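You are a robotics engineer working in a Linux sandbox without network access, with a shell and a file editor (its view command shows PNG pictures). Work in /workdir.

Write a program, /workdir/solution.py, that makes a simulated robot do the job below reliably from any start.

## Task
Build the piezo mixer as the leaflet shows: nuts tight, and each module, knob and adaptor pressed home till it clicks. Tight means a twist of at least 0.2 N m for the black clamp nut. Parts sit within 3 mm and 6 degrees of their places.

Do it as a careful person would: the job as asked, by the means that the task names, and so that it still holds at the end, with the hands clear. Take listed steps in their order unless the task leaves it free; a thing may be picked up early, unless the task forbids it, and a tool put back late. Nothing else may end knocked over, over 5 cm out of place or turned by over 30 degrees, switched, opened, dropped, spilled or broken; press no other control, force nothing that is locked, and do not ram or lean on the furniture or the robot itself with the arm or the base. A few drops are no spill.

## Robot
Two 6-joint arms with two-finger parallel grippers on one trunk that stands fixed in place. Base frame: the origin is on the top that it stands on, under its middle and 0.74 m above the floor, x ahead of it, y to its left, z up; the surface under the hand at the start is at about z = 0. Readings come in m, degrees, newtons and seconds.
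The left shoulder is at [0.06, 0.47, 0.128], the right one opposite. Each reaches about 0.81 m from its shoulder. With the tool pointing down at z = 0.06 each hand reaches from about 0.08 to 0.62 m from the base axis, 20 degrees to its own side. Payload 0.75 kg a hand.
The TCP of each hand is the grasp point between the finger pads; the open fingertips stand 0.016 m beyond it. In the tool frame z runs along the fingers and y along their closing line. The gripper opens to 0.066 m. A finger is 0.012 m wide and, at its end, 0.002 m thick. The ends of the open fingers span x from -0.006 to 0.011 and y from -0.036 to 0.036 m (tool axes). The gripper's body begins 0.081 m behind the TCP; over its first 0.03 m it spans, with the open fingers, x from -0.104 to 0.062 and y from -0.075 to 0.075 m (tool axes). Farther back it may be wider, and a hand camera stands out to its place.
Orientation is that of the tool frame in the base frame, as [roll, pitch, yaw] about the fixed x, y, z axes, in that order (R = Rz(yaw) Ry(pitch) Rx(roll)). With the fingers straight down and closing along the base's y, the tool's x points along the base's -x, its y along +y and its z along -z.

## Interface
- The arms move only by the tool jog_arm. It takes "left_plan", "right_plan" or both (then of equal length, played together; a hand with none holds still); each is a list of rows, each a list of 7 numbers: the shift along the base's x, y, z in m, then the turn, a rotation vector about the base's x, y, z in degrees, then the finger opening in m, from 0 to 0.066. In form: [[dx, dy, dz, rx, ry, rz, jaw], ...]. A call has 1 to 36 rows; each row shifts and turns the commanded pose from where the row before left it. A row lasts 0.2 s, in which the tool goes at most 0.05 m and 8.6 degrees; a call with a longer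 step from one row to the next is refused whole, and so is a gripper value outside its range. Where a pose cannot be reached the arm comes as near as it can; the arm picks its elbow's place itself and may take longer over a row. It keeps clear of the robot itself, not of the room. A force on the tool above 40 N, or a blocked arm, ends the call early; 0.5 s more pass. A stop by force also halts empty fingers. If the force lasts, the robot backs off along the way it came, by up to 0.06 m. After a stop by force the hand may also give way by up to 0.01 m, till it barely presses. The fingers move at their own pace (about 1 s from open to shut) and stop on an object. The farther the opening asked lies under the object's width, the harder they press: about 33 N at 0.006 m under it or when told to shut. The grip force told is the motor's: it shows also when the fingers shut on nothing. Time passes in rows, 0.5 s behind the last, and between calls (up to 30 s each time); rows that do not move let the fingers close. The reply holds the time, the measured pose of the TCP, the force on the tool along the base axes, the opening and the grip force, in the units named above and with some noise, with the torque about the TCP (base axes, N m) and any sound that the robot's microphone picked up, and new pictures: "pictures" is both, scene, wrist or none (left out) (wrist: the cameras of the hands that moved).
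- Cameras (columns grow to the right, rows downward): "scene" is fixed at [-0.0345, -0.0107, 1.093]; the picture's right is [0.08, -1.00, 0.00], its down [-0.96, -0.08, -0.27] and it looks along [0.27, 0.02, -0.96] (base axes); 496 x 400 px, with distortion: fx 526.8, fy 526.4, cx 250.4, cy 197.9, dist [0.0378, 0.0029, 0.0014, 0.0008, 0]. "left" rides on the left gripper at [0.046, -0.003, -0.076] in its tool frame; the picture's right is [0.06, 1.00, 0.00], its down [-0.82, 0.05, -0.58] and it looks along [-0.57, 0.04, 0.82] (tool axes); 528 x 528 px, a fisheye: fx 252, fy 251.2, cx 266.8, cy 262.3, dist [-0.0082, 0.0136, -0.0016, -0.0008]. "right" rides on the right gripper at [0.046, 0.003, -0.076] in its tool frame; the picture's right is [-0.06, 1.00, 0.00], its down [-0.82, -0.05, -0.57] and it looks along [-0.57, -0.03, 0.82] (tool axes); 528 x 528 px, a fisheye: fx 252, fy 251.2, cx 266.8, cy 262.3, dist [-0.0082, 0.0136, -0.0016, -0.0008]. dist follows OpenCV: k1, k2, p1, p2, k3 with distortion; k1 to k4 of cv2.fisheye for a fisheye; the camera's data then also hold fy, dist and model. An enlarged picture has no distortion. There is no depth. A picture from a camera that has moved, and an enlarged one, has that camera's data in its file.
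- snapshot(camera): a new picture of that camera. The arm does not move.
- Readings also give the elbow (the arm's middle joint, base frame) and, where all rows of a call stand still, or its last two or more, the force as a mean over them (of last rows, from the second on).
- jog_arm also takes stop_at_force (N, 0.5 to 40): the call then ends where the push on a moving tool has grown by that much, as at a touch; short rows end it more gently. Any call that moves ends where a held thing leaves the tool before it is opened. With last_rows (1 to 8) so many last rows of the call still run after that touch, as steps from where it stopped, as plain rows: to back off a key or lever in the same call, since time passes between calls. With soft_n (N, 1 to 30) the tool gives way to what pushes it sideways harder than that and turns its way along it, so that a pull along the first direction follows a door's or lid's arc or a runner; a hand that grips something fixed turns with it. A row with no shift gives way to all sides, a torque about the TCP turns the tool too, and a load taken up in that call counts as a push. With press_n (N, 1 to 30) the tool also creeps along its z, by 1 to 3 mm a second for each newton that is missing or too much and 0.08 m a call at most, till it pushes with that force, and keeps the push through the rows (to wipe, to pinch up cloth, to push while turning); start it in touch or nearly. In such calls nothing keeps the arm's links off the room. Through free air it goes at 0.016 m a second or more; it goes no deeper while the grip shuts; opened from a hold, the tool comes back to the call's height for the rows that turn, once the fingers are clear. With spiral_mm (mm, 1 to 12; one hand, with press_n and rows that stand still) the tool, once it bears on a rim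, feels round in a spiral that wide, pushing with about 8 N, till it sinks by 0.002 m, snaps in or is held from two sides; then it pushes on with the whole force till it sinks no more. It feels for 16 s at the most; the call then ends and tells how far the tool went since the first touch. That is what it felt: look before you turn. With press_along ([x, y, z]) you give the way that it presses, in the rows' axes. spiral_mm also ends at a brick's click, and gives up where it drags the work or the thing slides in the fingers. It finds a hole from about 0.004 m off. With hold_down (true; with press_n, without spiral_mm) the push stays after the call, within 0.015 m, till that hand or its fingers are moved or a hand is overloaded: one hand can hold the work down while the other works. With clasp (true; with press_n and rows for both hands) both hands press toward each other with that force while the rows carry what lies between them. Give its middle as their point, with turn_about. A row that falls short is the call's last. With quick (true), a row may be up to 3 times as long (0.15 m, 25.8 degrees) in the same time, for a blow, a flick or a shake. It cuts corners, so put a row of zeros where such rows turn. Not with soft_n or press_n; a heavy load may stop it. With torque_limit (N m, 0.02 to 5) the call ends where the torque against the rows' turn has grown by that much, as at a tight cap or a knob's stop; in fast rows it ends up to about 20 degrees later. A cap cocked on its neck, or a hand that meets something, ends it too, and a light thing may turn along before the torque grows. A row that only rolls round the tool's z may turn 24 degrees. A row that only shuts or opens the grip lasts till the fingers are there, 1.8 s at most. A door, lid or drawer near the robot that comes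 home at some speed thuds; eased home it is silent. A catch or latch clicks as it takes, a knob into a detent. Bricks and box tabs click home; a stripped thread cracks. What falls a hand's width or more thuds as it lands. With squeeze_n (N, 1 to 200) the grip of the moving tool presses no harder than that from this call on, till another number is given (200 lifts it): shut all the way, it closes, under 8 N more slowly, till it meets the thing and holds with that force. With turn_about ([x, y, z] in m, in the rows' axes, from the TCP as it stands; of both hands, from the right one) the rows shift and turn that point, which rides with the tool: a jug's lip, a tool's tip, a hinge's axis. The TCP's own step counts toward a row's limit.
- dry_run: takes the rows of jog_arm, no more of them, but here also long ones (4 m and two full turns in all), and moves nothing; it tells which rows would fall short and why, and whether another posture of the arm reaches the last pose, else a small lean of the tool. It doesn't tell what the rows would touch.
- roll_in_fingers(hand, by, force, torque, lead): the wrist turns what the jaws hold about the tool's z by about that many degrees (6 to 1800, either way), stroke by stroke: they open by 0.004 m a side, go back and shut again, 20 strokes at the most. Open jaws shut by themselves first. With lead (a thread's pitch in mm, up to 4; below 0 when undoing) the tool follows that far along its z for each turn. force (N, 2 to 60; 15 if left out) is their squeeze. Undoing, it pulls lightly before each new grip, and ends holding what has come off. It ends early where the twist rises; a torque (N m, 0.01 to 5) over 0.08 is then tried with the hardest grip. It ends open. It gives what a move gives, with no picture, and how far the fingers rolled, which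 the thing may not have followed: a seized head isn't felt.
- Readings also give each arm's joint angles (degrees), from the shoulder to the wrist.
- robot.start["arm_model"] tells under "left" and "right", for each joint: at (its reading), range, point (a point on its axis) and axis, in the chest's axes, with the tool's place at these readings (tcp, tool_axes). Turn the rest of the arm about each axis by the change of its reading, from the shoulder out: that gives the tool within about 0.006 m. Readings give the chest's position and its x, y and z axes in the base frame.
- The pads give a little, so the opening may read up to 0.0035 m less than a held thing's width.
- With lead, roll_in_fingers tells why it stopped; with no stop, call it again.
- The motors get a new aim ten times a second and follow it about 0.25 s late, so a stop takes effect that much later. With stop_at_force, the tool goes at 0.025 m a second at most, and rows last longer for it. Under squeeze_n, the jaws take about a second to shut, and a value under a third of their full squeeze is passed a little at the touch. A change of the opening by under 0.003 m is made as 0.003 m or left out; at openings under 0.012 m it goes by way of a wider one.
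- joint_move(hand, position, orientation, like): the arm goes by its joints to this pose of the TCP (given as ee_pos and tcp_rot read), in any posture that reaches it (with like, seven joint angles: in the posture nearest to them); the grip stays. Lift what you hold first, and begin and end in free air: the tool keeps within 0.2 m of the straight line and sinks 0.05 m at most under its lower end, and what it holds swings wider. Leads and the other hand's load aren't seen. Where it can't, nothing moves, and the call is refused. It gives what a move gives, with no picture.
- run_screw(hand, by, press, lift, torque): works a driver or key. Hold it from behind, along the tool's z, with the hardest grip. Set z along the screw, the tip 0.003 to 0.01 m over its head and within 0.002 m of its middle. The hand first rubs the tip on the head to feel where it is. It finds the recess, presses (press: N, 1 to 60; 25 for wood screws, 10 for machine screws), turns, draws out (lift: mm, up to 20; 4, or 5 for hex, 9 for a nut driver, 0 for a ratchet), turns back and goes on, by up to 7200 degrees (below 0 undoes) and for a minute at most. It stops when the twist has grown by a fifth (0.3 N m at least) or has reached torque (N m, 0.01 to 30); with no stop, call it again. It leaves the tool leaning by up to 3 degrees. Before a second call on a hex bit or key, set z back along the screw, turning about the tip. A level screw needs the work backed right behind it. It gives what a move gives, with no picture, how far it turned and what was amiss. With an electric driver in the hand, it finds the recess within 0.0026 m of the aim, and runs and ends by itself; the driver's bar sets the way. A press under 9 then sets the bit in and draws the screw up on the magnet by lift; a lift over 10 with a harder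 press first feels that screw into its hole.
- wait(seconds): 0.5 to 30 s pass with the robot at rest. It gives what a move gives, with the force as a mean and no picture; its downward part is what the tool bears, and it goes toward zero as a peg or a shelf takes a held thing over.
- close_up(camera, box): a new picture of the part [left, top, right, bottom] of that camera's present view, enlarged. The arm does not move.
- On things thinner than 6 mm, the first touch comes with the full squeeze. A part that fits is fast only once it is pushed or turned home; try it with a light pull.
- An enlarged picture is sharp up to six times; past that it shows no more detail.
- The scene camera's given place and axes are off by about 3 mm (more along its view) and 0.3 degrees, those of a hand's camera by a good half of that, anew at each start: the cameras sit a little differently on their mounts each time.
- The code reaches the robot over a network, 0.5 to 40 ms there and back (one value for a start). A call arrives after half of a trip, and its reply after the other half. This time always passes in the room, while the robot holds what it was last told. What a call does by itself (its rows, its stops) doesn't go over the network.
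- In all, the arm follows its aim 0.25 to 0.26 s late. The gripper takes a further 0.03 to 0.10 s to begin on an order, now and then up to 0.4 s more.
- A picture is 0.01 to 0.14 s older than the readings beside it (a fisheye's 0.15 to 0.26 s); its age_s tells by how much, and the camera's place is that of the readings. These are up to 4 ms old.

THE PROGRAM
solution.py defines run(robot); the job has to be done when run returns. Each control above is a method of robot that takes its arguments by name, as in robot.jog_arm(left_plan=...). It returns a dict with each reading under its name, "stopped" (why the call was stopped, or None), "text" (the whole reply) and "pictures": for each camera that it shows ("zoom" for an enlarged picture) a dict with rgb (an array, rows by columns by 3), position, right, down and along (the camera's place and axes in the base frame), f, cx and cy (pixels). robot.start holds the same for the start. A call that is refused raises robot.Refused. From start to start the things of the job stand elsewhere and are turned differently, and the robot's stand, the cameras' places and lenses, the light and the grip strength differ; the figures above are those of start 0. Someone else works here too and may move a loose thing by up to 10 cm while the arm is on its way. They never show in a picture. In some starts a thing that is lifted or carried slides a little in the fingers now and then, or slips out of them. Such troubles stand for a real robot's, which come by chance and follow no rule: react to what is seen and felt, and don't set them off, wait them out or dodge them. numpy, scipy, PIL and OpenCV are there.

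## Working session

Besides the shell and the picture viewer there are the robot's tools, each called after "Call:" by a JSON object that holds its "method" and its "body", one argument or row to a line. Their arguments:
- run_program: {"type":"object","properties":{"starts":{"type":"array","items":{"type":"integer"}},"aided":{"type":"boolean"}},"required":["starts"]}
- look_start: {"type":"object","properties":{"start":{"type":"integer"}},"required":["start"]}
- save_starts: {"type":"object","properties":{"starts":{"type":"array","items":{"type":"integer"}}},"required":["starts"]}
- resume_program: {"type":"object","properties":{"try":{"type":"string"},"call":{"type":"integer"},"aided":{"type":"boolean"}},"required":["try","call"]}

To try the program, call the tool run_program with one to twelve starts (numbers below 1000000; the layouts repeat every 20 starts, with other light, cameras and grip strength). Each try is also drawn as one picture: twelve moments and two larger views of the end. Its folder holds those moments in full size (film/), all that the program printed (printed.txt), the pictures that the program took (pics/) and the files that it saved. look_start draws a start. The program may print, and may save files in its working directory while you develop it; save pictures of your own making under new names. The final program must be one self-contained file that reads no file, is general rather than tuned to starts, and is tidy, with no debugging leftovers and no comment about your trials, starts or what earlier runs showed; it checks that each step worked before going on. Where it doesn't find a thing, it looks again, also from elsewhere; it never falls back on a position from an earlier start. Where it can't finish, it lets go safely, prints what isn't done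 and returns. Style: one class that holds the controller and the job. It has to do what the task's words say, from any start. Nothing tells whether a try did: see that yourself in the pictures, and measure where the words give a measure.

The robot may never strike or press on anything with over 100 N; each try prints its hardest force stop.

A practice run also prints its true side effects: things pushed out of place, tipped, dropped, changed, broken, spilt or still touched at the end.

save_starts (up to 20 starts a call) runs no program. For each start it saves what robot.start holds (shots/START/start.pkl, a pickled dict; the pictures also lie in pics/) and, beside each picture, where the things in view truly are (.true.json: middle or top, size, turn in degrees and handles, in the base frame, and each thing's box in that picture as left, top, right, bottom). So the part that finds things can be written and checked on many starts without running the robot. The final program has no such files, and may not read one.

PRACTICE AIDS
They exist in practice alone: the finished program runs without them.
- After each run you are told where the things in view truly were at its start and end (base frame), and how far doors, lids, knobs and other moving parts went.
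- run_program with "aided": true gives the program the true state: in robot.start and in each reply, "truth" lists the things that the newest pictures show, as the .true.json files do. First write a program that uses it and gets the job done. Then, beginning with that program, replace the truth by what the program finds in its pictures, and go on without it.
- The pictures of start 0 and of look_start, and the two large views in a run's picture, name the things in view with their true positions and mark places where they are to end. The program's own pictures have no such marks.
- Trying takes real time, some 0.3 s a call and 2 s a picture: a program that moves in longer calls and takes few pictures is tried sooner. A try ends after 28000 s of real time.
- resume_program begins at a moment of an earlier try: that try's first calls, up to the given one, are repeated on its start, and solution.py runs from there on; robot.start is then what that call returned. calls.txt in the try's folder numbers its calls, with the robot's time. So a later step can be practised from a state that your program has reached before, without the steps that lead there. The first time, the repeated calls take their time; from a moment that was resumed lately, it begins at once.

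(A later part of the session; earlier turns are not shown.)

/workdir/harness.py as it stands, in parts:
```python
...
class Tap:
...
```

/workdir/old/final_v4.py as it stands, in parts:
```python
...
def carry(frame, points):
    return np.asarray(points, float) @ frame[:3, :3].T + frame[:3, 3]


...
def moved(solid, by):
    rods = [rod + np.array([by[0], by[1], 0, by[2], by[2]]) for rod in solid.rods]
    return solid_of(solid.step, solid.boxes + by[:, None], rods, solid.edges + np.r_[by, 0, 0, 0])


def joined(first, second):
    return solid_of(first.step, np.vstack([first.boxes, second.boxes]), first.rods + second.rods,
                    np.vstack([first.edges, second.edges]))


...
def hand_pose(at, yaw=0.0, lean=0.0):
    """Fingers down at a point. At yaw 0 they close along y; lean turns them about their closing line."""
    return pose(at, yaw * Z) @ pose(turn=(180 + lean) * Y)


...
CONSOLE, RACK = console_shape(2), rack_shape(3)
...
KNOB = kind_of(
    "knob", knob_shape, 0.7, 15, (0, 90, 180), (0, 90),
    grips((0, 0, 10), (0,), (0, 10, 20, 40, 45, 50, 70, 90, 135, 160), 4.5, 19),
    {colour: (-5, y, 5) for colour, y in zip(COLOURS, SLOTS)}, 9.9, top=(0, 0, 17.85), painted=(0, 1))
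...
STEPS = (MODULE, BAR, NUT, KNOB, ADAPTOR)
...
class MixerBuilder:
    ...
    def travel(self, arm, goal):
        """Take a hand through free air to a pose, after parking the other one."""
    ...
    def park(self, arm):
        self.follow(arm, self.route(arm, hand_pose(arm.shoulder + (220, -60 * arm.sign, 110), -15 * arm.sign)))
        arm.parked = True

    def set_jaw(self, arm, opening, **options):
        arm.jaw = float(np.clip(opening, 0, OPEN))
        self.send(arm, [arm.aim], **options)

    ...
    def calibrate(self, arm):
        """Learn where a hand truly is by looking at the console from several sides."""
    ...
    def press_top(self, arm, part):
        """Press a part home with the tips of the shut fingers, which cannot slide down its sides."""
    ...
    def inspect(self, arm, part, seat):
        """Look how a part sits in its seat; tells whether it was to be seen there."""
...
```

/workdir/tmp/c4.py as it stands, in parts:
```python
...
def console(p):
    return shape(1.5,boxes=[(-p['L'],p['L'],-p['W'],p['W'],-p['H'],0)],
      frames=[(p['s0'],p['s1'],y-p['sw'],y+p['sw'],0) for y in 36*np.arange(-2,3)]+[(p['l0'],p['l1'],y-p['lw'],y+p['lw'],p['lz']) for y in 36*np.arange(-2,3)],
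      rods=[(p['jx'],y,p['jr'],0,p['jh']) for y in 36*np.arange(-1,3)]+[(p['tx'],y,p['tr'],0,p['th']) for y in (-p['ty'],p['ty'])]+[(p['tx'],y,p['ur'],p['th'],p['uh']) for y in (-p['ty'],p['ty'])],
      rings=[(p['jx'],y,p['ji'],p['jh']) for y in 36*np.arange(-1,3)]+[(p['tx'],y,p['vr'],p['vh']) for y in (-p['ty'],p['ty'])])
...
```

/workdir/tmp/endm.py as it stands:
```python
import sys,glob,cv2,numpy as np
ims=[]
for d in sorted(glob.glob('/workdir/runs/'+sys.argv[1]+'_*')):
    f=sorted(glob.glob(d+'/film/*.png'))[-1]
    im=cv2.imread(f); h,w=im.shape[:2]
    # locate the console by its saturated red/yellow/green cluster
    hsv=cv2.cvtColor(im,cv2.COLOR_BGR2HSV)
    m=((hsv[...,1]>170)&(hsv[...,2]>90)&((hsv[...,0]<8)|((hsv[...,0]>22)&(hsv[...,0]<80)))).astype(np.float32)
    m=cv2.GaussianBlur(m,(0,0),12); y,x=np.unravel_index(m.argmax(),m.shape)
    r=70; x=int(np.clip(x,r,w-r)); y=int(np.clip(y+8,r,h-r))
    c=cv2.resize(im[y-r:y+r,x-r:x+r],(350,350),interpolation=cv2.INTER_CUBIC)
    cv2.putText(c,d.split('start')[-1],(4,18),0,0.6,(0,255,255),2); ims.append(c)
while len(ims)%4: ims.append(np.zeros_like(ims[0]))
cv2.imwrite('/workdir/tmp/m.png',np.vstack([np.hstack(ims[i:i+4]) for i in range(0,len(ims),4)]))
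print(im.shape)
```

Call:
{"method": "run_program", "body": {
  "starts": [492,493,494,495,496,497,498,499,500,501,502,503]
}}

```text
start 492: the program ran to its end; ended at 2315 s after 1028 calls; force stops 0; side effects: none; picture: runs/059_start492/film.png
truly, at the start (base frame, m): locking bar middle [0.448, -0.04, 0.021], turned -90.0 degrees; red module middle [0.416, 0.34, 0.016], turned -149.0 degrees; yellow module middle [0.371, -0.205, 0.032], turned -94.0 degrees; green module middle [0.37, 0.195, 0.032], turned -88.0 degrees; blue module middle [0.396, -0.403, 0.016], turned -92.0 degrees; white module middle [0.37, 0.13, 0.032], turned -86.0 degrees; red gain knob middle [0.25, 0.119, 0.018], turned -176.0 degrees; yellow gain knob middle [0.175, 0.247, 0.018], turned -125.0 degrees; green gain knob middle [0.24, -0.291, 0.018], turned -120.0 degrees; blue gain knob middle [0.314, 0.364, 0.009], turned -179.0 degrees; white master knob middle [0.332, -0.322, 0.018], turned 4.0 degrees; gold jack adaptor middle [0.199, 0.026, 0.041], turned -88.0 degrees; gold jack adaptor middle [0.199, -0.018, 0.041], turned -89.0 degrees; gold jack adaptor middle [0.199, -0.062, 0.041], turned -91.0 degrees; gold jack adaptor middle [0.199, -0.106, 0.041], turned -91.0 degrees; black clamp nut middle [0.405, -0.303, 0.016], turned 25.0 degrees
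truly, at the end (base frame, m): locking bar middle [0.378, -0.043, 0.055], turned -91.0 degrees; red module middle [0.343, 0.03, 0.042], turned -91.0 degrees; yellow module middle [0.342, -0.006, 0.042], turned -91.0 degrees; green module middle [0.341, -0.042, 0.042], turned -91.0 degrees; blue module middle [0.341, -0.078, 0.042], turned -91.0 degrees; white module middle [0.34, -0.114, 0.042], turned -91.0 degrees; red gain knob middle [0.317, 0.03, 0.059], turned -133.0 degrees; yellow gain knob middle [0.317, -0.006, 0.059], turned -149.0 degrees; green gain knob middle [0.316, -0.042, 0.059], turned -100.0 degrees; blue gain knob middle [0.315, -0.078, 0.059], turned -3.0 degrees; white master knob middle [0.314, -0.114, 0.059], turned -19.0 degrees; gold jack adaptor middle [0.268, 0.031, 0.052], turned -79.0 degrees; gold jack adaptor middle [0.268, -0.004, 0.052], turned -84.0 degrees; gold jack adaptor middle [0.267, -0.041, 0.052], turned -104.0 degrees; gold jack adaptor middle [0.266, -0.077, 0.052], turned -105.0 degrees; black clamp nut middle [0.379, 0.063, 0.068], turned 151.0 degrees
Trying again: the module slipped out of the left hand.
The mixer is built.

start 493: the program ran to its end; ended at 2537 s after 1108 calls; force stops 0; side effects: none; picture: runs/059_start493/film.png
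truly, at the start (base frame, m): locking bar middle [0.448, -0.04, 0.021], turned -90.0 degrees; red module middle [0.374, 0.305, 0.023], turned 65.0 degrees; yellow module middle [0.414, -0.244, 0.025], turned -153.0 degrees; green module middle [0.465, 0.226, 0.025], turned 76.0 degrees; blue module middle [0.489, -0.363, 0.021], turned -29.0 degrees; white module middle [0.37, 0.13, 0.032], turned -86.0 degrees; red gain knob middle [0.181, 0.259, 0.018], turned -62.0 degrees; yellow gain knob middle [0.302, 0.235, 0.018], turned -125.0 degrees; green gain knob middle [0.298, -0.4, 0.009], turned -175.0 degrees; blue gain knob middle [0.295, 0.128, 0.018], turned -97.0 degrees; white master knob middle [0.211, -0.331, 0.018], turned 50.0 degrees; gold jack adaptor middle [0.199, 0.026, 0.041], turned -88.0 degrees; gold jack adaptor middle [0.199, -0.018, 0.041], turned -89.0 degrees; gold jack adaptor middle [0.199, -0.062, 0.041], turned -91.0 degrees; gold jack adaptor middle [0.199, -0.106, 0.041], turned -91.0 degrees; black clamp nut middle [0.368, -0.33, 0.016], turned -178.0 degrees
truly, at the end (base frame, m): locking bar middle [0.376, -0.043, 0.055], turned -92.0 degrees; red module middle [0.342, 0.029, 0.042], turned -92.0 degrees; yellow module middle [0.341, -0.007, 0.042], turned -92.0 degrees; green module middle [0.34, -0.043, 0.042], turned -92.0 degrees; blue module middle [0.339, -0.079, 0.042], turned -92.0 degrees; white module middle [0.338, -0.115, 0.042], turned -92.0 degrees; red gain knob middle [0.317, 0.03, 0.059], turned -15.0 degrees; yellow gain knob middle [0.316, -0.006, 0.059], turned -57.0 degrees; green gain knob middle [0.315, -0.042, 0.059], turned -48.0 degrees; blue gain knob middle [0.314, -0.078, 0.059], turned -68.0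 degrees; white master knob middle [0.313, -0.114, 0.059], turned 87.0 degrees; gold jack adaptor middle [0.268, 0.031, 0.052], turned -82.0 degrees; gold jack adaptor middle [0.267, -0.005, 0.052], turned -75.0 degrees; gold jack adaptor middle [0.266, -0.041, 0.052], turned -105.0 degrees; gold jack adaptor middle [0.265, -0.077, 0.052], turned -104.0 degrees; black clamp nut middle [0.373, -0.15, 0.068], turned -83.0 degrees
The mixer is built.

start 494: the program ran to its end; ended at 2119 s after 959 calls; force stops 0; side effects: none; picture: runs/059_start494/film.png
truly, at the start (base frame, m): locking bar middle [0.448, 0.01, 0.021], turned -90.0 degrees; red module middle [0.372, 0.384, 0.021], turned 152.0 degrees; yellow module middle [0.371, -0.155, 0.032], turned -94.0 degrees; green module middle [0.37, 0.245, 0.032], turned -88.0 degrees; blue module middle [0.371, -0.22, 0.032], turned -90.0 degrees; white module middle [0.37, 0.18, 0.032], turned -86.0 degrees; red gain knob middle [0.133, 0.225, 0.009], turned 91.0 degrees; yellow gain knob middle [0.203, 0.307, 0.018], turned -100.0 degrees; green gain knob middle [0.288, -0.195, 0.018], turned -70.0 degrees; blue gain knob middle [0.241, 0.224, 0.018], turned -49.0 degrees; white master knob middle [0.202, -0.28, 0.018], turned -128.0 degrees; gold jack adaptor middle [0.199, 0.076, 0.041], turned -88.0 degrees; gold jack adaptor middle [0.199, 0.032, 0.041], turned -89.0 degrees; gold jack adaptor middle [0.199, -0.012, 0.041], turned -91.0 degrees; gold jack adaptor middle [0.199, -0.056, 0.041], turned -91.0 degrees; black clamp nut middle [0.414, -0.308, 0.016], turned 88.0 degrees
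truly, at the end (base frame, m): locking bar middle [0.38, 0.009, 0.055], turned -90.0 degrees; red module middle [0.345, 0.082, 0.042], turned -91.0 degrees; yellow module middle [0.344, 0.046, 0.042], turned -91.0 degrees; green module middle [0.344, 0.01, 0.042], turned -91.0 degrees; blue module middle [0.344, -0.026, 0.042], turned -90.0 degrees; white module middle [0.344, -0.062, 0.042], turned -90.0 degrees; red gain knob middle [0.319, 0.082, 0.059], turned -121.0 degrees; yellow gain knob middle [0.319, 0.046, 0.059], turned -57.0 degrees; green gain knob middle [0.319, 0.01, 0.059], turned -71.0 degrees; blue gain knob middle [0.318, -0.026, 0.059], turned 29.0 degrees; white master knob middle [0.318, -0.062, 0.059], turned -157.0 degrees; gold jack adaptor middle [0.27, 0.082, 0.052], turned -73.0 degrees; gold jack adaptor middle [0.27, 0.046, 0.052], turned -80.0 degrees; gold jack adaptor middle [0.269, -0.026, 0.052], turned -86.0 degrees; gold jack adaptor middle [0.27, 0.01, 0.052], turned -87.0 degrees; black clamp nut middle [0.379, -0.097, 0.068], turned 133.0 degrees
Trying again: the adaptor is not quite home.
The mixer is built.

start 495: the program ran to its end; ended at 2376 s after 1066 calls; force stops 0; side effects: none; picture: runs/059_start495/film.png
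truly, at the start (base frame, m): locking bar middle [0.398, 0.01, 0.021], turned -90.0 degrees; red module middle [0.366, 0.387, 0.016], turned 95.0 degrees; yellow module middle [0.32, -0.155, 0.032], turned -94.0 degrees; green module middle [0.371, 0.167, 0.025], turned -91.0 degrees; blue module middle [0.414, -0.364, 0.016], turned -63.0 degrees; white module middle [0.397, 0.294, 0.025], turned 175.0 degrees; red gain knob middle [0.265, 0.333, 0.018], turned -139.0 degrees; yellow gain knob middle [0.129, 0.26, 0.018], turned -145.0 degrees; green gain knob middle [0.123, -0.224, 0.018], turned 35.0 degrees; blue gain knob middle [0.122, 0.298, 0.018], turned 72.0 degrees; white master knob middle [0.201, -0.343, 0.009], turned -179.0 degrees; gold jack adaptor middle [0.149, 0.076, 0.041], turned -88.0 degrees; gold jack adaptor middle [0.149, 0.032, 0.041], turned -89.0 degrees; gold jack adaptor middle [0.149, -0.012, 0.041], turned -91.0 degrees; gold jack adaptor middle [0.149, -0.056, 0.041], turned -91.0 degrees; black clamp nut middle [0.317, -0.314, 0.016], turned -69.0 degrees
truly, at the end (base frame, m): locking bar middle [0.329, 0.007, 0.055], turned -91.0 degrees; red module middle [0.294, 0.081, 0.042], turned -91.0 degrees; yellow module middle [0.294, 0.045, 0.042], turned -91.0 degrees; green module middle [0.293, 0.009, 0.042], turned -91.0 degrees; blue module middle [0.292, -0.027, 0.042], turned -91.0 degrees; white module middle [0.292, -0.063, 0.042], turned -91.0 degrees; red gain knob middle [0.269, 0.081, 0.059], turned -124.0 degrees; yellow gain knob middle [0.268, 0.045, 0.059], turned -149.0 degrees; green gain knob middle [0.268, 0.009, 0.059], turned 60.0 degrees; blue gain knob middle [0.267, -0.027, 0.059], turned 104.0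 degrees; white master knob middle [0.266, -0.063, 0.059], turned -146.0 degrees; gold jack adaptor middle [0.22, 0.082, 0.052], turned -80.0 degrees; gold jack adaptor middle [0.219, 0.046, 0.052], turned -94.0 degrees; gold jack adaptor middle [0.219, 0.01, 0.052], turned -96.0 degrees; gold jack adaptor middle [0.218, -0.026, 0.052], turned -99.0 degrees; black clamp nut middle [0.327, -0.098, 0.068], turned -41.0 degrees
Trying again: the right hand has no free way.
Trying again: the right hand has no free way.
Trying again: the right hand has no free way.
Trying again: the right hand stopped: out of reach.
The mixer is built.

start 496: the program ran to its end; ended at 2522 s after 1097 calls; force stops 0; side effects: none; picture: runs/059_start496/film.png
truly, at the start (base frame, m): locking bar middle [0.448, 0.01, 0.021], turned -90.0 degrees; red module middle [0.416, 0.252, 0.025], turned -70.0 degrees; yellow module middle [0.46, -0.293, 0.025], turned 21.0 degrees; green module middle [0.359, 0.178, 0.025], turned 72.0 degrees; blue module middle [0.438, -0.192, 0.025], turned -37.0 degrees; white module middle [0.401, 0.383, 0.016], turned -95.0 degrees; red gain knob middle [0.18, 0.244, 0.018], turned 100.0 degrees; yellow gain knob middle [0.274, 0.426, 0.009], turned 84.0 degrees; green gain knob middle [0.156, -0.189, 0.018], turned 50.0 degrees; blue gain knob middle [0.306, 0.387, 0.009], turned -115.0 degrees; white master knob middle [0.203, -0.222, 0.018], turned 76.0 degrees; gold jack adaptor middle [0.199, 0.076, 0.041], turned -88.0 degrees; gold jack adaptor middle [0.199, 0.032, 0.041], turned -89.0 degrees; gold jack adaptor middle [0.199, -0.012, 0.041], turned -91.0 degrees; gold jack adaptor middle [0.199, -0.056, 0.041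], turned -91.0 degrees; black clamp nut middle [0.398, -0.384, 0.007], turned -113.0 degrees
truly, at the end (base frame, m): locking bar middle [0.378, 0.008, 0.055], turned -91.0 degrees; red module middle [0.343, 0.08, 0.042], turned -91.0 degrees; yellow module middle [0.343, 0.044, 0.042], turned -91.0 degrees; green module middle [0.342, 0.008, 0.042], turned -91.0 degrees; blue module middle [0.341, -0.028, 0.042], turned -91.0 degrees; white module middle [0.341, -0.064, 0.042], turned -90.0 degrees; red gain knob middle [0.318, 0.081, 0.059], turned 141.0 degrees; yellow gain knob middle [0.317, 0.045, 0.059], turned 75.0 degrees; green gain knob middle [0.317, 0.009, 0.059], turned 13.0 degrees; blue gain knob middle [0.316, -0.027, 0.059], turned -117.0 degrees; white master knob middle [0.315, -0.063, 0.059], turned 36.0 degrees; gold jack adaptor middle [0.269, 0.082, 0.052], turned -77.0 degrees; gold jack adaptor middle [0.268, 0.046, 0.052], turned -80.0 degrees; gold jack adaptor middle [0.267, 0.01, 0.052], turned -88.0 degrees; gold jack adaptor middle [0.267, -0.026, 0.052], turned -89.0 degrees; black clamp nut middle [0.379, 0.114, 0.068], turned 27.0 degrees
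The mixer is built.

start 497: the program ran to its end; ended at 2586 s after 1094 calls; force stops 0; side effects: none; picture: runs/059_start497/film.png
truly, at the start (base frame, m): locking bar middle [0.448, -0.04, 0.021], turned -90.0 degrees; red module middle [0.37, 0.26, 0.032], turned -86.0 degrees; yellow module middle [0.363, -0.243, 0.025], turned -1.0 degrees; green module middle [0.401, 0.346, 0.016], turned -127.0 degrees; blue module middle [0.473, -0.312, 0.025], turned -133.0 degrees; white module middle [0.356, 0.15, 0.025], turned -110.0 degrees; red gain knob middle [0.272, 0.337, 0.009], turned 104.0 degrees; yellow gain knob middle [0.261, 0.29, 0.018], turned -29.0 degrees; green gain knob middle [0.316, -0.329, 0.018], turned -173.0 degrees; blue gain knob middle [0.259, 0.23, 0.018], turned 23.0 degrees; white master knob middle [0.271, -0.35, 0.018], turned 127.0 degrees; gold jack adaptor middle [0.199, 0.026, 0.041], turned -88.0 degrees; gold jack adaptor middle [0.199, -0.018, 0.041], turned -89.0 degrees; gold jack adaptor middle [0.199, -0.062, 0.041], turned -91.0 degrees; gold jack adaptor middle [0.199, -0.106, 0.041], turned -91.0 degrees; black clamp nut middle [0.382, -0.371, 0.016], turned -124.0 degrees
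truly, at the end (base frame, m): locking bar middle [0.378, -0.044, 0.055], turned -92.0 degrees; red module middle [0.345, 0.029, 0.042], turned -92.0 degrees; yellow module middle [0.343, -0.007, 0.042], turned -92.0 degrees; green module middle [0.342, -0.043, 0.042], turned -92.0 degrees; blue module middle [0.341, -0.079, 0.042], turned -92.0 degrees; white module middle [0.34, -0.115, 0.042], turned -92.0 degrees; red gain knob middle [0.319, 0.03, 0.059], turned 166.0 degrees; yellow gain knob middle [0.318, -0.006, 0.059], turned -41.0 degrees; green gain knob middle [0.317, -0.042, 0.059], turned -152.0 degrees; blue gain knob middle [0.315, -0.078, 0.059], turned 51.0 degrees; white master knob middle [0.314, -0.114, 0.059], turned 112.0 degrees; gold jack adaptor middle [0.27, 0.032, 0.052], turned -78.0 degrees; gold jack adaptor middle [0.269, -0.004, 0.052], turned -82.0 degrees; gold jack adaptor middle [0.268, -0.04, 0.052], turned -93.0 degrees; gold jack adaptor middle [0.266, -0.076, 0.052], turned -101.0 degrees; black clamp nut middle [0.374, -0.15, 0.068], turned -88.0 degrees
Trying again: the clamp nut is not where it had been.
The mixer is built.

start 498: the program ran to its end; ended at 2406 s after 1041 calls; force stops 0; side effects: none; picture: runs/059_start498/film.png
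truly, at the start (base frame, m): locking bar middle [0.448, -0.04, 0.021], turned -90.0 degrees; red module middle [0.438, 0.327, 0.018], turned 108.0 degrees; yellow module middle [0.383, -0.392, 0.023], turned -130.0 degrees; green module middle [0.362, 0.241, 0.025], turned 83.0 degrees; blue module middle [0.371, -0.27, 0.032], turned -90.0 degrees; white module middle [0.37, 0.13, 0.032], turned -86.0 degrees; red gain knob middle [0.142, 0.198, 0.009], turned -88.0 degrees; yellow gain knob middle [0.236, 0.234, 0.018], turned 152.0 degrees; green gain knob middle [0.255, -0.291, 0.018], turned 96.0 degrees; blue gain knob middle [0.193, 0.245, 0.018], turned -178.0 degrees; white master knob middle [0.277, -0.418, 0.009], turned -37.0 degrees; gold jack adaptor middle [0.199, 0.026, 0.041], turned -88.0 degrees; gold jack adaptor middle [0.199, -0.018, 0.041], turned -89.0 degrees; gold jack adaptor middle [0.199, -0.062, 0.041], turned -91.0 degrees; gold jack adaptor middle [0.199, -0.106, 0.041], turned -91.0 degrees; black clamp nut middle [0.471, -0.307, 0.016], turned -63.0 degrees
truly, at the end (base frame, m): locking bar middle [0.38, -0.04, 0.055], turned -90.0 degrees; red module middle [0.344, 0.032, 0.042], turned -90.0 degrees; yellow module middle [0.344, -0.004, 0.042], turned -90.0 degrees; green module middle [0.344, -0.04, 0.042], turned -91.0 degrees; blue module middle [0.343, -0.076, 0.042], turned -91.0 degrees; white module middle [0.343, -0.112, 0.042], turned -91.0 degrees; red gain knob middle [0.319, 0.032, 0.059], turned 10.0 degrees; yellow gain knob middle [0.318, -0.004, 0.059], turned -175.0 degrees; green gain knob middle [0.318, -0.04, 0.059], turned 1.0 degrees; blue gain knob middle [0.318, -0.076, 0.059], turned 157.0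 degrees; white master knob middle [0.318, -0.112, 0.059], turned -37.0 degrees; gold jack adaptor middle [0.27, 0.032, 0.052], turned -76.0 degrees; gold jack adaptor middle [0.269, -0.004, 0.052], turned -80.0 degrees; gold jack adaptor middle [0.269, -0.04, 0.052], turned -93.0 degrees; gold jack adaptor middle [0.269, -0.076, 0.052], turned -94.0 degrees; black clamp nut middle [0.378, -0.147, 0.068], turned 76.0 degrees
The mixer is built.

start 499: the program ran to its end; ended at 2294 s after 1014 calls; force stops 0; side effects: none; picture: runs/059_start499/film.png
truly, at the start (base frame, m): locking bar middle [0.398, 0.01, 0.021], turned -90.0 degrees; red module middle [0.323, 0.328, 0.025], turned -89.0 degrees; yellow module middle [0.314, -0.214, 0.025], turned -12.0 degrees; green module middle [0.32, 0.245, 0.032], turned -88.0 degrees; blue module middle [0.366, -0.373, 0.016], turned 110.0 degrees; white module middle [0.32, 0.18, 0.032], turned -86.0 degrees; red gain knob middle [0.127, 0.271, 0.018], turned 171.0 degrees; yellow gain knob middle [0.253, 0.189, 0.018], turned -163.0 degrees; green gain knob middle [0.252, -0.276, 0.018], turned -112.0 degrees; blue gain knob middle [0.174, 0.318, 0.018], turned -73.0 degrees; white master knob middle [0.252, -0.138, 0.018], turned -85.0 degrees; gold jack adaptor middle [0.149, 0.076, 0.041], turned -88.0 degrees; gold jack adaptor middle [0.149, 0.032, 0.041], turned -89.0 degrees; gold jack adaptor middle [0.149, -0.012, 0.041], turned -91.0 degrees; gold jack adaptor middle [0.149, -0.056, 0.041], turned -91.0 degrees; black clamp nut middle [0.435, -0.314, 0.009], turned -42.0 degrees
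truly, at the end (base frame, m): locking bar middle [0.328, 0.008, 0.055], turned -91.0 degrees; red module middle [0.294, 0.081, 0.042], turned -91.0 degrees; yellow module middle [0.293, 0.045, 0.042], turned -91.0 degrees; green module middle [0.293, 0.009, 0.042], turned -91.0 degrees; blue module middle [0.292, -0.027, 0.042], turned -91.0 degrees; white module middle [0.292, -0.063, 0.042], turned -90.0 degrees; red gain knob middle [0.268, 0.081, 0.059], turned 156.0 degrees; yellow gain knob middle [0.268, 0.045, 0.059], turned 177.0 degrees; green gain knob middle [0.267, 0.009, 0.059], turned -20.0 degrees; blue gain knob middle [0.267, -0.027, 0.059], turned -43.0 degrees; white master knob middle [0.266, -0.063, 0.059], turned -178.0 degrees; gold jack adaptor middle [0.219, 0.082, 0.052], turned -80.0 degrees; gold jack adaptor middle [0.219, 0.046, 0.052], turned -94.0 degrees; gold jack adaptor middle [0.218, 0.01, 0.052], turned -97.0 degrees; gold jack adaptor middle [0.218, -0.026, 0.052], turned -86.0 degrees; black clamp nut middle [0.33, 0.114, 0.068], turned 42.0 degrees
Trying again: the module is not where it had been.
Trying again: the locking bar did not go down on its studs.
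The mixer is built.

start 500: the program ran to its end; ended at 2474 s after 1080 calls; force stops 0; side effects: none; picture: runs/059_start500/film.png
truly, at the start (base frame, m): locking bar middle [0.448, 0.01, 0.021], turned -90.0 degrees; red module middle [0.4, 0.361, 0.023], turned 120.0 degrees; yellow module middle [0.37, -0.155, 0.032], turned -94.0 degrees; green module middle [0.383, 0.23, 0.025], turned -93.0 degrees; blue module middle [0.376, -0.214, 0.025], turned -83.0 degrees; white module middle [0.496, 0.285, 0.019], turned 0.0 degrees; red gain knob middle [0.138, 0.221, 0.009], turned -92.0 degrees; yellow gain knob middle [0.209, 0.254, 0.018], turned 142.0 degrees; green gain knob middle [0.25, -0.299, 0.018], turned 130.0 degrees; blue gain knob middle [0.312, 0.194, 0.018], turned -51.0 degrees; white master knob middle [0.253, -0.378, 0.009], turned -55.0 degrees; gold jack adaptor middle [0.199, 0.076, 0.041], turned -88.0 degrees; gold jack adaptor middle [0.199, 0.032, 0.041], turned -89.0 degrees; gold jack adaptor middle [0.199, -0.012, 0.041], turned -91.0 degrees; gold jack adaptor middle [0.199, -0.056, 0.041], turned -91.0 degrees; black clamp nut middle [0.532, -0.345, 0.007], turned 4.0 degrees
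truly, at the end (base frame, m): locking bar middle [0.38, 0.009, 0.055], turned -90.0 degrees; red module middle [0.344, 0.082, 0.042], turned -90.0 degrees; yellow module middle [0.344, 0.046, 0.042], turned -90.0 degrees; green module middle [0.344, 0.01, 0.042], turned -90.0 degrees; blue module middle [0.344, -0.026, 0.042], turned -90.0 degrees; white module middle [0.344, -0.062, 0.042], turned -91.0 degrees; red gain knob middle [0.319, 0.082, 0.059], turned 64.0 degrees; yellow gain knob middle [0.319, 0.046, 0.059], turned -169.0 degrees; green gain knob middle [0.319, 0.01, 0.059], turned 70.0 degrees; blue gain knob middle [0.319, -0.026, 0.059], turned -18.0 degrees; white master knob middle [0.319, -0.062, 0.059], turned -109.0 degrees; gold jack adaptor middle [0.27, 0.082, 0.052], turned -70.0 degrees; gold jack adaptor middle [0.27, 0.046, 0.052], turned -80.0 degrees; gold jack adaptor middle [0.27, -0.026, 0.052], turned -112.0 degrees; gold jack adaptor middle [0.27, 0.01, 0.052], turned -83.0 degrees; black clamp nut middle [0.38, -0.096, 0.068], turned 64.0 degrees
The mixer is built.

start 501: the program ran to its end; ended at 2099 s after 948 calls; force stops 0; side effects: none; picture: runs/059_start501/film.png
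truly, at the start (base frame, m): locking bar middle [0.398, 0.01, 0.021], turned -90.0 degrees; red module middle [0.365, 0.334, 0.025], turned 104.0 degrees; yellow module middle [0.32, -0.155, 0.032], turned -94.0 degrees; green module middle [0.32, 0.245, 0.032], turned -88.0 degrees; blue module middle [0.321, -0.22, 0.032], turned -90.0 degrees; white module middle [0.342, 0.174, 0.025], turned -80.0 degrees; red gain knob middle [0.251, 0.202, 0.018], turned -157.0 degrees; yellow gain knob middle [0.265, 0.287, 0.018], turned 91.0 degrees; green gain knob middle [0.121, -0.194, 0.018], turned -93.0 degrees; blue gain knob middle [0.13, 0.275, 0.018], turned 21.0 degrees; white master knob middle [0.189, -0.202, 0.018], turned 99.0 degrees; gold jack adaptor middle [0.149, 0.076, 0.041], turned -88.0 degrees; gold jack adaptor middle [0.149, 0.032, 0.041], turned -89.0 degrees; gold jack adaptor middle [0.149, -0.012, 0.041], turned -91.0 degrees; gold jack adaptor middle [0.149, -0.056, 0.041], turned -91.0 degrees; black clamp nut middle [0.411, -0.274, 0.016], turned 110.0 degrees
truly, at the end (base frame, m): locking bar middle [0.325, 0.003, 0.055], turned -93.0 degrees; red module middle [0.294, 0.077, 0.042], turned -93.0 degrees; yellow module middle [0.292, 0.041, 0.042], turned -93.0 degrees; green module middle [0.29, 0.005, 0.042], turned -92.0 degrees; blue module middle [0.289, -0.031, 0.042], turned -92.0 degrees; white module middle [0.287, -0.067, 0.042], turned -92.0 degrees; red gain knob middle [0.268, 0.078, 0.059], turned -112.0 degrees; yellow gain knob middle [0.267, 0.042, 0.059], turned 115.0 degrees; green gain knob middle [0.265, 0.006, 0.059], turned -163.0 degrees; blue gain knob middle [0.263, -0.03, 0.059], turned 41.0 degrees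; white master knob middle [0.262, -0.066, 0.059], turned -154.0 degrees; gold jack adaptor middle [0.219, 0.081, 0.052], turned -78.0 degrees; gold jack adaptor middle [0.218, 0.044, 0.052], turned -104.0 degrees; gold jack adaptor middle [0.214, -0.027, 0.052], turned -90.0 degrees; gold jack adaptor middle [0.216, 0.009, 0.052], turned -89.0 degrees; black clamp nut middle [0.321, -0.102, 0.068], turned 131.0 degrees
Trying again: the module slipped out of the left hand.
Trying again: the locking bar slipped out of the left hand.
Trying again: the locking bar slipped out of the left hand.
The mixer is built.

start 502: the program ran to its end; ended at 2542 s after 1118 calls; force stops 0; side effects: none; picture: runs/059_start502/film.png
truly, at the start (base frame, m): locking bar middle [0.448, -0.04, 0.021], turned -90.0 degrees; red module middle [0.356, 0.331, 0.02], turned 72.0 degrees; yellow module middle [0.512, -0.373, 0.023], turned 9.0 degrees; green module middle [0.37, 0.195, 0.032], turned -88.0 degrees; blue module middle [0.42, -0.217, 0.025], turned 35.0 degrees; white module middle [0.463, 0.266, 0.025], turned 118.0 degrees; red gain knob middle [0.319, 0.119, 0.018], turned -34.0 degrees; yellow gain knob middle [0.192, 0.349, 0.009], turned -40.0 degrees; green gain knob middle [0.232, -0.366, 0.018], turned -14.0 degrees; blue gain knob middle [0.189, 0.204, 0.018], turned -179.0 degrees; white master knob middle [0.249, -0.326, 0.018], turned 81.0 degrees; gold jack adaptor middle [0.199, 0.026, 0.041], turned -88.0 degrees; gold jack adaptor middle [0.199, -0.018, 0.041], turned -89.0 degrees; gold jack adaptor middle [0.199, -0.062, 0.041], turned -91.0 degrees; gold jack adaptor middle [0.199, -0.106, 0.041], turned -91.0 degrees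; black clamp nut middle [0.555, -0.305, 0.007], turned -86.0 degrees
truly, at the end (base frame, m): locking bar middle [0.379, -0.042, 0.055], turned -92.0 degrees; red module middle [0.345, 0.03, 0.042], turned -91.0 degrees; yellow module middle [0.344, -0.006, 0.042], turned -91.0 degrees; green module middle [0.343, -0.041, 0.042], turned -92.0 degrees; blue module middle [0.342, -0.078, 0.042], turned -91.0 degrees; white module middle [0.341, -0.114, 0.042], turned -91.0 degrees; red gain knob middle [0.319, 0.031, 0.059], turned -14.0 degrees; yellow gain knob middle [0.318, -0.005, 0.059], turned 18.0 degrees; green gain knob middle [0.318, -0.041, 0.06], turned -16.0 degrees; blue gain knob middle [0.317, -0.077, 0.059], turned -33.0 degrees; white master knob middle [0.316, -0.113, 0.059], turned 43.0 degrees; gold jack adaptor middle [0.27, 0.032, 0.052], turned -74.0 degrees; gold jack adaptor middle [0.269, -0.004, 0.052], turned -87.0 degrees; gold jack adaptor middle [0.269, -0.04, 0.052], turned -87.0 degrees; gold jack adaptor middle [0.268, -0.076, 0.052], turned -102.0 degrees; black clamp nut middle [0.381, 0.064, 0.068], turned 30.0 degrees
The mixer is built.

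start 503: the program ran to its end; ended at 2263 s after 997 calls; force stops 0; side effects: none; picture: runs/059_start503/film.png
truly, at the start (base frame, m): locking bar middle [0.498, -0.04, 0.021], turned -90.0 degrees; red module middle [0.461, 0.283, 0.025], turned 43.0 degrees; yellow module middle [0.421, -0.205, 0.032], turned -94.0 degrees; green module middle [0.42, 0.195, 0.032], turned -88.0 degrees; blue module middle [0.491, -0.313, 0.025], turned -67.0 degrees; white module middle [0.42, 0.13, 0.032], turned -86.0 degrees; red gain knob middle [0.298, 0.141, 0.018], turned 58.0 degrees; yellow gain knob middle [0.161, 0.232, 0.009], turned -79.0 degrees; green gain knob middle [0.26, -0.438, 0.009], turned 114.0 degrees; blue gain knob middle [0.274, 0.259, 0.018], turned 125.0 degrees; white master knob middle [0.257, -0.308, 0.018], turned 118.0 degrees; gold jack adaptor middle [0.249, 0.026, 0.041], turned -88.0 degrees; gold jack adaptor middle [0.249, -0.018, 0.041], turned -89.0 degrees; gold jack adaptor middle [0.249, -0.062, 0.041], turned -91.0 degrees; gold jack adaptor middle [0.249, -0.106, 0.041], turned -91.0 degrees; black clamp nut middle [0.51, -0.217, 0.016], turned -16.0 degrees
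truly, at the end (base frame, m): locking bar middle [0.428, -0.043, 0.055], turned -91.0 degrees; red module middle [0.394, 0.03, 0.042], turned -91.0 degrees; yellow module middle [0.393, -0.006, 0.042], turned -91.0 degrees; green module middle [0.392, -0.042, 0.042], turned -91.0 degrees; blue module middle [0.391, -0.078, 0.042], turned -91.0 degrees; white module middle [0.39, -0.114, 0.042], turned -91.0 degrees; red gain knob middle [0.368, 0.031, 0.059], turned 73.0 degrees; yellow gain knob middle [0.367, -0.006, 0.059], turned 153.0 degrees; green gain knob middle [0.367, -0.041, 0.059], turned 121.0 degrees; blue gain knob middle [0.366, -0.077, 0.059], turned 146.0 degrees; white master knob middle [0.365, -0.113, 0.059], turned 83.0 degrees; gold jack adaptor middle [0.319, 0.032, 0.052], turned -82.0 degrees; gold jack adaptor middle [0.318, -0.004, 0.052], turned -99.0 degrees; gold jack adaptor middle [0.318, -0.04, 0.052], turned -101.0 degrees; gold jack adaptor middle [0.317, -0.076, 0.052], turned -90.0 degrees; black clamp nut middle [0.425, -0.149, 0.068], turned -122.0 degrees
The mixer is built.
```

```bash
cd /workdir; python tmp/endm.py 059; ls runs/059_start502 runs/059_start502/film | head -40
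```

```text
(400, 640, 3)
runs/059_start502:
calls.txt
film
film.png
pics
printed.txt
solution.py

runs/059_start502/film:
00_0s.png
01_62s.png
02_119s.png
03_236s.png
04_386s.png
05_607s.png
06_881s.png
07_1087s.png
08_1345s.png
09_1745s.png
10_2153s.png
11_2542s.png
```

View /workdir/tmp/m.png

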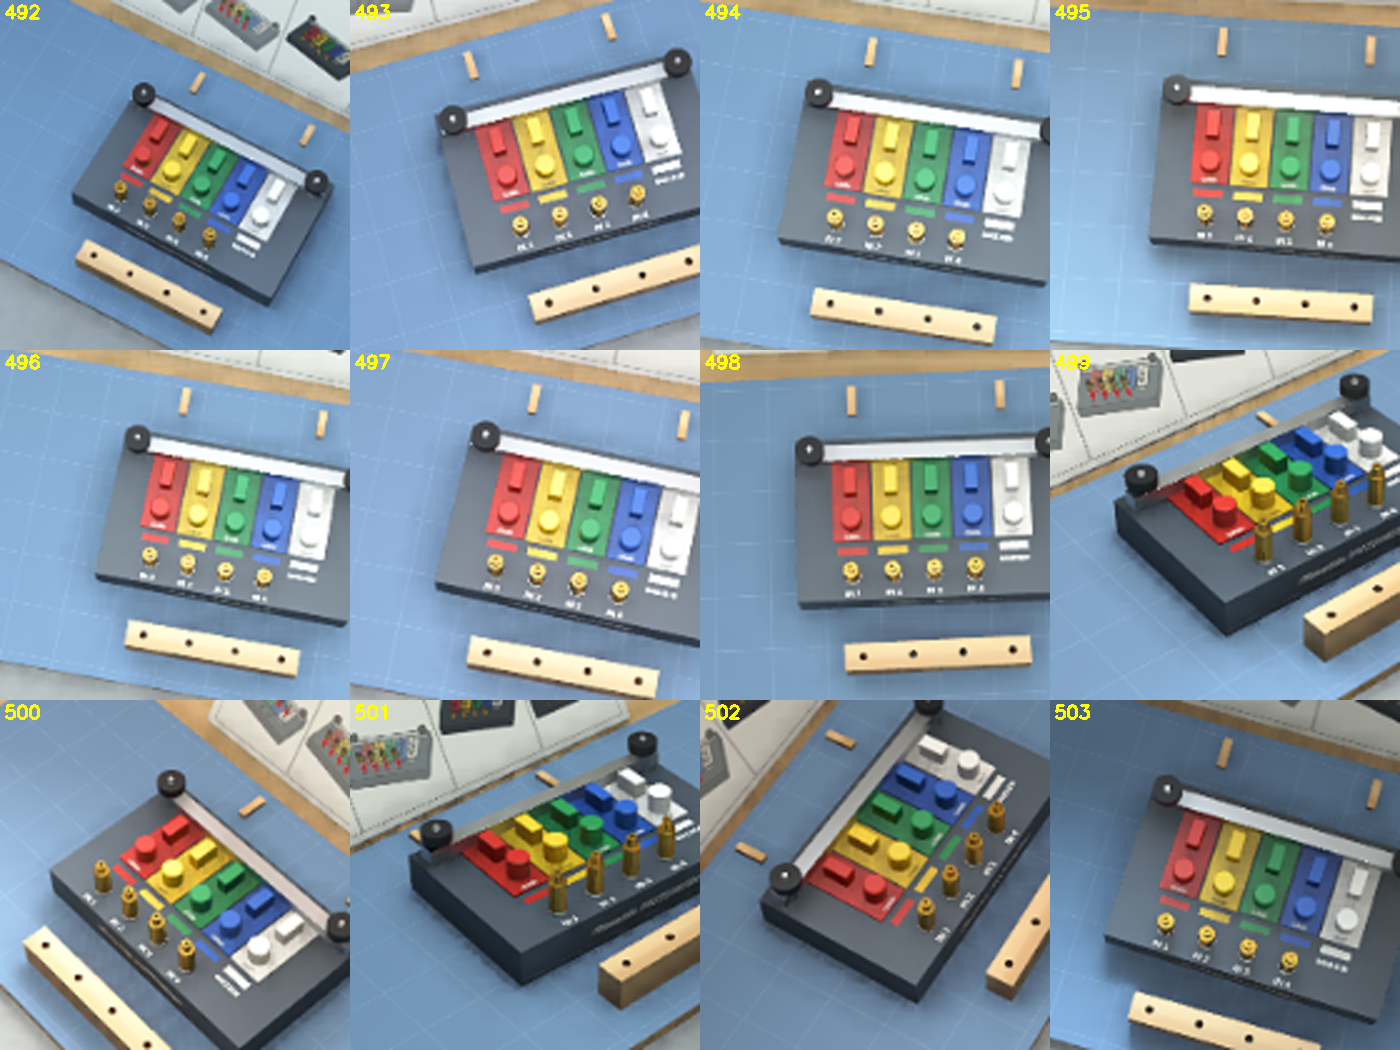

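```bash
cd /workdir && awk '{printf "%s%s ", ($4=="close_up"?"C":($4=="snapshot"?"S":"j")), ($4=="close_up"?$1:"")}' runs/059_start502/calls.txt | sed 's/j /j/g' | tail -c 1500; echo; ls runs/059_start502/pics | tail -120 | grep png | tr '\n' ' '
```

```text
jjjjjjjjjC298 C299 jjjjC304 jjjjjC310 jC312 jjjjjjjjjjjjC325 jjjjjjjjC334 jjjC338 jjjjjjjjjjjjjjC353 jjjjjC359 jC361 C362 jjC365 C366 jjjjjjjjjjjjC379 C380 jjjjC385 jjjjjjC392 jC394 jjjjjjjjjjjjjC408 jjjjjjC415 jjjC419 jjjjjjjjjjjjjC433 jjjjjjC440 jjC443 C444 jjC447 C448 jjjjjjjjjjjjjjjjjC466 C467 jjC470 C471 C472 jjjjjjjC480 C481 C482 jC484 C485 C486 C487 jjC490 C491 C492 C493 jjjjjjjjjjjjjjjjjjjC513 C514 C515 C516 jjC519 C520 C521 C522 jjjC526 jjjjjjC533 jC535 C536 jC538 C539 jjjjjjjjjjjjC552 jjjjjjjC560 jjjjjjjC568 jjjjjjjC576 jjjjjjjC584 jjjjjjjjC593 jjjjjjjjjC603 jjjjjjjC611 jjjjjjjjjjC622 C623 jjjjC628 jjjjjjjjC637 jjC640 jjjjjjjjjjjjjjC655 jjjjjjjjjC665 jC667 C668 jjC671 C672 jjjjjjjjjjjjjjjjC689 jjjjjjjjjC699 jjjjjjjC707 jjjjjjjjjC717 jjjjjjjjjC727 jjjjjjjjjC737 jjjjjjjjjC747 jjjjjjjjjC757 jjjjjjjjjjC768 C769 jjjjC774 jjjjjC780 jjC783 C784 jC786 C787 jjjjjjjjjjjjjjjjC804 C805 jjjjjC811 jjjjjC817 jC819 C820 jjC823 C824 jjjjjjjjjjjjjC838 C839 jjjjC844 jjjjjjjC852 jjC855 C856 jjC859 C860 jjjjjjjjjjjjjjjjC877 C878 jjjjC883 jjjjjjjjC892 jjC895 C896 jC898 C899 jjjjjjjjC908 C909 jjjC913 jjjjjjjC921 jjjC925 C926 jjC929 C930 jjjjjjjjjjjjjjjjjjC949 C950 jjjjjjjjjjjjjjC965 C966 jjjjjjC973 jjjjjjjC981 jC983 C984 jjC987 C988 jjjjjjjjjjjjjjjjC1005 C1006 jjjjjC1012 jjjjjjC1019 jC1021 C1022 jC1024 C1025 jjjjjjjjjjjjjjC1040 C1041 jjC1044 jjjjjC1050 jC1052 C1053 jjC1056 C1057 jjjjjjjjjjjjjjjjjC1075 C1076 jjjjjC1082 jjjjjjC1089 jC1091 C1092 jjC1095 C1096 jjjjjjjjjjjjjjjjjC1114 C1115 jjj
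669_zoom.png 680_zoom.png 681_zoom.png 686_zoom.png 696_zoom.png 699_zoom.png 714_zoom.png 725_zoom.png 727_zoom.png 728_zoom.png 731_zoom.png 732_zoom.png 749_zoom.png 759_zoom.png 768_zoom.png 778_zoom.png 788_zoom.png 798_zoom.png 809_zoom.png 819_zoom.png 830_zoom.png 831_zoom.png 836_zoom.png 842_zoom.png 845_zoom.png 846_zoom.png 849_zoom.png 850_zoom.png 867_zoom.png 868_zoom.png 874_zoom.png 880_zoom.png 882_zoom.png 883_zoom.png 887_zoom.png 888_zoom.png 902_zoom.png 903_zoom.png 908_zoom.png 916_zoom.png 919_zoom.png 920_zoom.png 923_zoom.png 924_zoom.png 942_zoom.png 943_zoom.png 948_zoom.png 957_zoom.png 960_zoom.png 961_zoom.png 963_zoom.png 964_zoom.png 973_zoom.png 974_zoom.png 978_zoom.png 986_zoom.png 991_zoom.png 992_zoom.png 995_zoom.png 996_zoom.png 
```

```bash
cd /workdir && python - <<'E'
import glob,re,cv2,numpy as np
fs=sorted(glob.glob('runs/059_start502/pics/*.png'),key=lambda f:int(f.split('/')[-1].split('_')[0]))
calls=[int(l.split()[0]) for l in open('runs/059_start502/calls.txt') if l.split()[3] in('close_up','snapshot')]
print(len(fs),len(calls))
fs=fs[len(fs)-len(calls):]
sel=[(c,f) for c,f in zip(calls,fs) if c in(805,839,878,895,898,899,908,909,950,965,966,973)]
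ims=[]
for c,f in sel:
    im=cv2.resize(cv2.imread(f),(330,330)); cv2.putText(im,str(c),(5,20),0,0.7,(255,0,255),2); ims.append(im)
cv2.imwrite('tmp/m.png',np.vstack([np.hstack(ims[i:i+4]) for i in range(0,12,4)]))
E
sed -n 895,910p runs/059_start502/calls.txt | tr '\n' ';'; echo; sed -n 929,967p runs/059_start502/calls.txt | tr '\n' ';'
```

```text
261 258
895 2099.2 s close_up;896 2100.1 s close_up;897 2102.7 s jog_arm;898 2102.7 s close_up;899 2103.6 s close_up;900 2106.6 s jog_arm;901 2108.5 s jog_arm;902 2109.8 s jog_arm;903 2111.2 s jog_arm;904 2112.1 s jog_arm;905 2114.0 s jog_arm;906 2115.4 s jog_arm;907 2117.9 s jog_arm;908 2118.0 s close_up;909 2118.6 s close_up;910 2120.6 s jog_arm;
929 2168.9 s close_up;930 2169.7 s close_up;931 2172.2 s jog_arm;932 2174.9 s jog_arm;933 2177.6 s jog_arm;934 2180.4 s jog_arm;935 2183.3 s jog_arm;936 2186.1 s jog_arm;937 2188.8 s jog_arm;938 2190.9 s jog_arm;939 2202.0 s jog_arm;940 2204.3 s jog_arm;941 2205.7 s jog_arm;942 2207.0 s jog_arm;943 2208.2 s jog_arm;944 2209.3 s jog_arm;945 2210.4 s jog_arm;946 2213.0 s jog_arm;947 2214.8 s jog_arm;948 2217.3 s jog_arm;949 2217.3 s close_up;950 2217.5 s close_up;951 2218.8 s jog_arm;952 2221.4 s jog_arm;953 2224.1 s jog_arm;954 2226.8 s jog_arm;955 2229.6 s jog_arm;956 2230.7 s jog_arm;957 2231.8 s jog_arm;958 2233.0 s jog_arm;959 2234.7 s jog_arm;960 2235.8 s jog_arm;961 2236.8 s jog_arm;962 2238.3 s jog_arm;963 2240.3 s jog_arm;964 2241.4 s jog_arm;965 2241.4 s close_up;966 2241.5 s close_up;967 2243.9 s jog_arm;
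```

View /workdir/tmp/m.png

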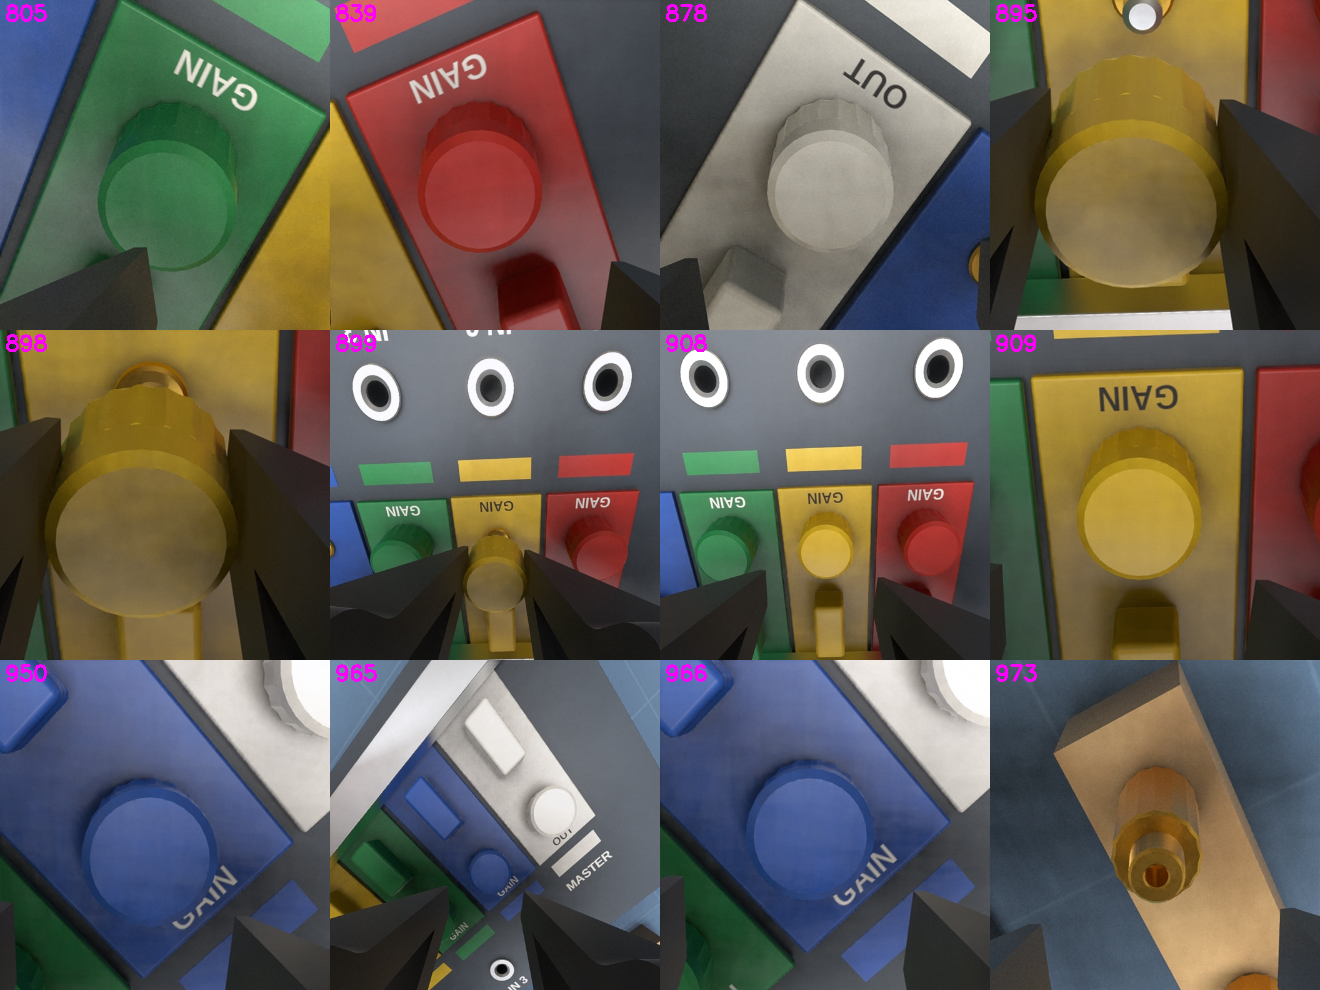

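```bash
cd /workdir && cat > solution.py <<'E'
import sys; sys.path.insert(0,'/workdir')
import t_run
from t_run import *
t_run.QUIET=('travel','settle')
class T(D):
    def run(s):
        for kind in STEPS:
            for seat in kind.seats.values(): s.built = joined(s.built, moved(kind.rough, seat[:3,3]))
        s.arms['left'].parked=True
        arm=s.arms['right']; s.calibrate(arm)
        for colour in ('green','blue'):
            seat=KNOB.seats[colour]
            full=s.built; s.built=CONSOLE
            for kind in STEPS:
                for o in kind.seats.values():
                    if o is not seat: s.built = joined(s.built, moved(kind.rough, o[:3,3]))
            part=SimpleNamespace(kind=KNOB,pose=s.console@seat,fast=False,tint=np.eye(4)[2 if colour=='green' else 3],width=19,misses=0,pushes=0,score=0)
            s.parts=[part]
            s.set_jaw(arm,33)
            s.travel(arm,hand_pose(carry(part.pose,(0,0,22+45)),0))
            s.inspect(arm,part,seat)
            s.press_top(arm,part)
            s.inspect(arm,part,seat)
            s.built=full
        s.parts=[]
        s.park(arm)
def run(robot):
    c=T(Tap(robot)); Tap.secs=1e9
    out=sys.stdout; sys.stdout=open('log.txt','w',buffering=1)
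    try: c.run()
    except Exception: traceback.print_exc(file=sys.stdout)
    sys.stdout=out
E
```

```text
(no output)
```

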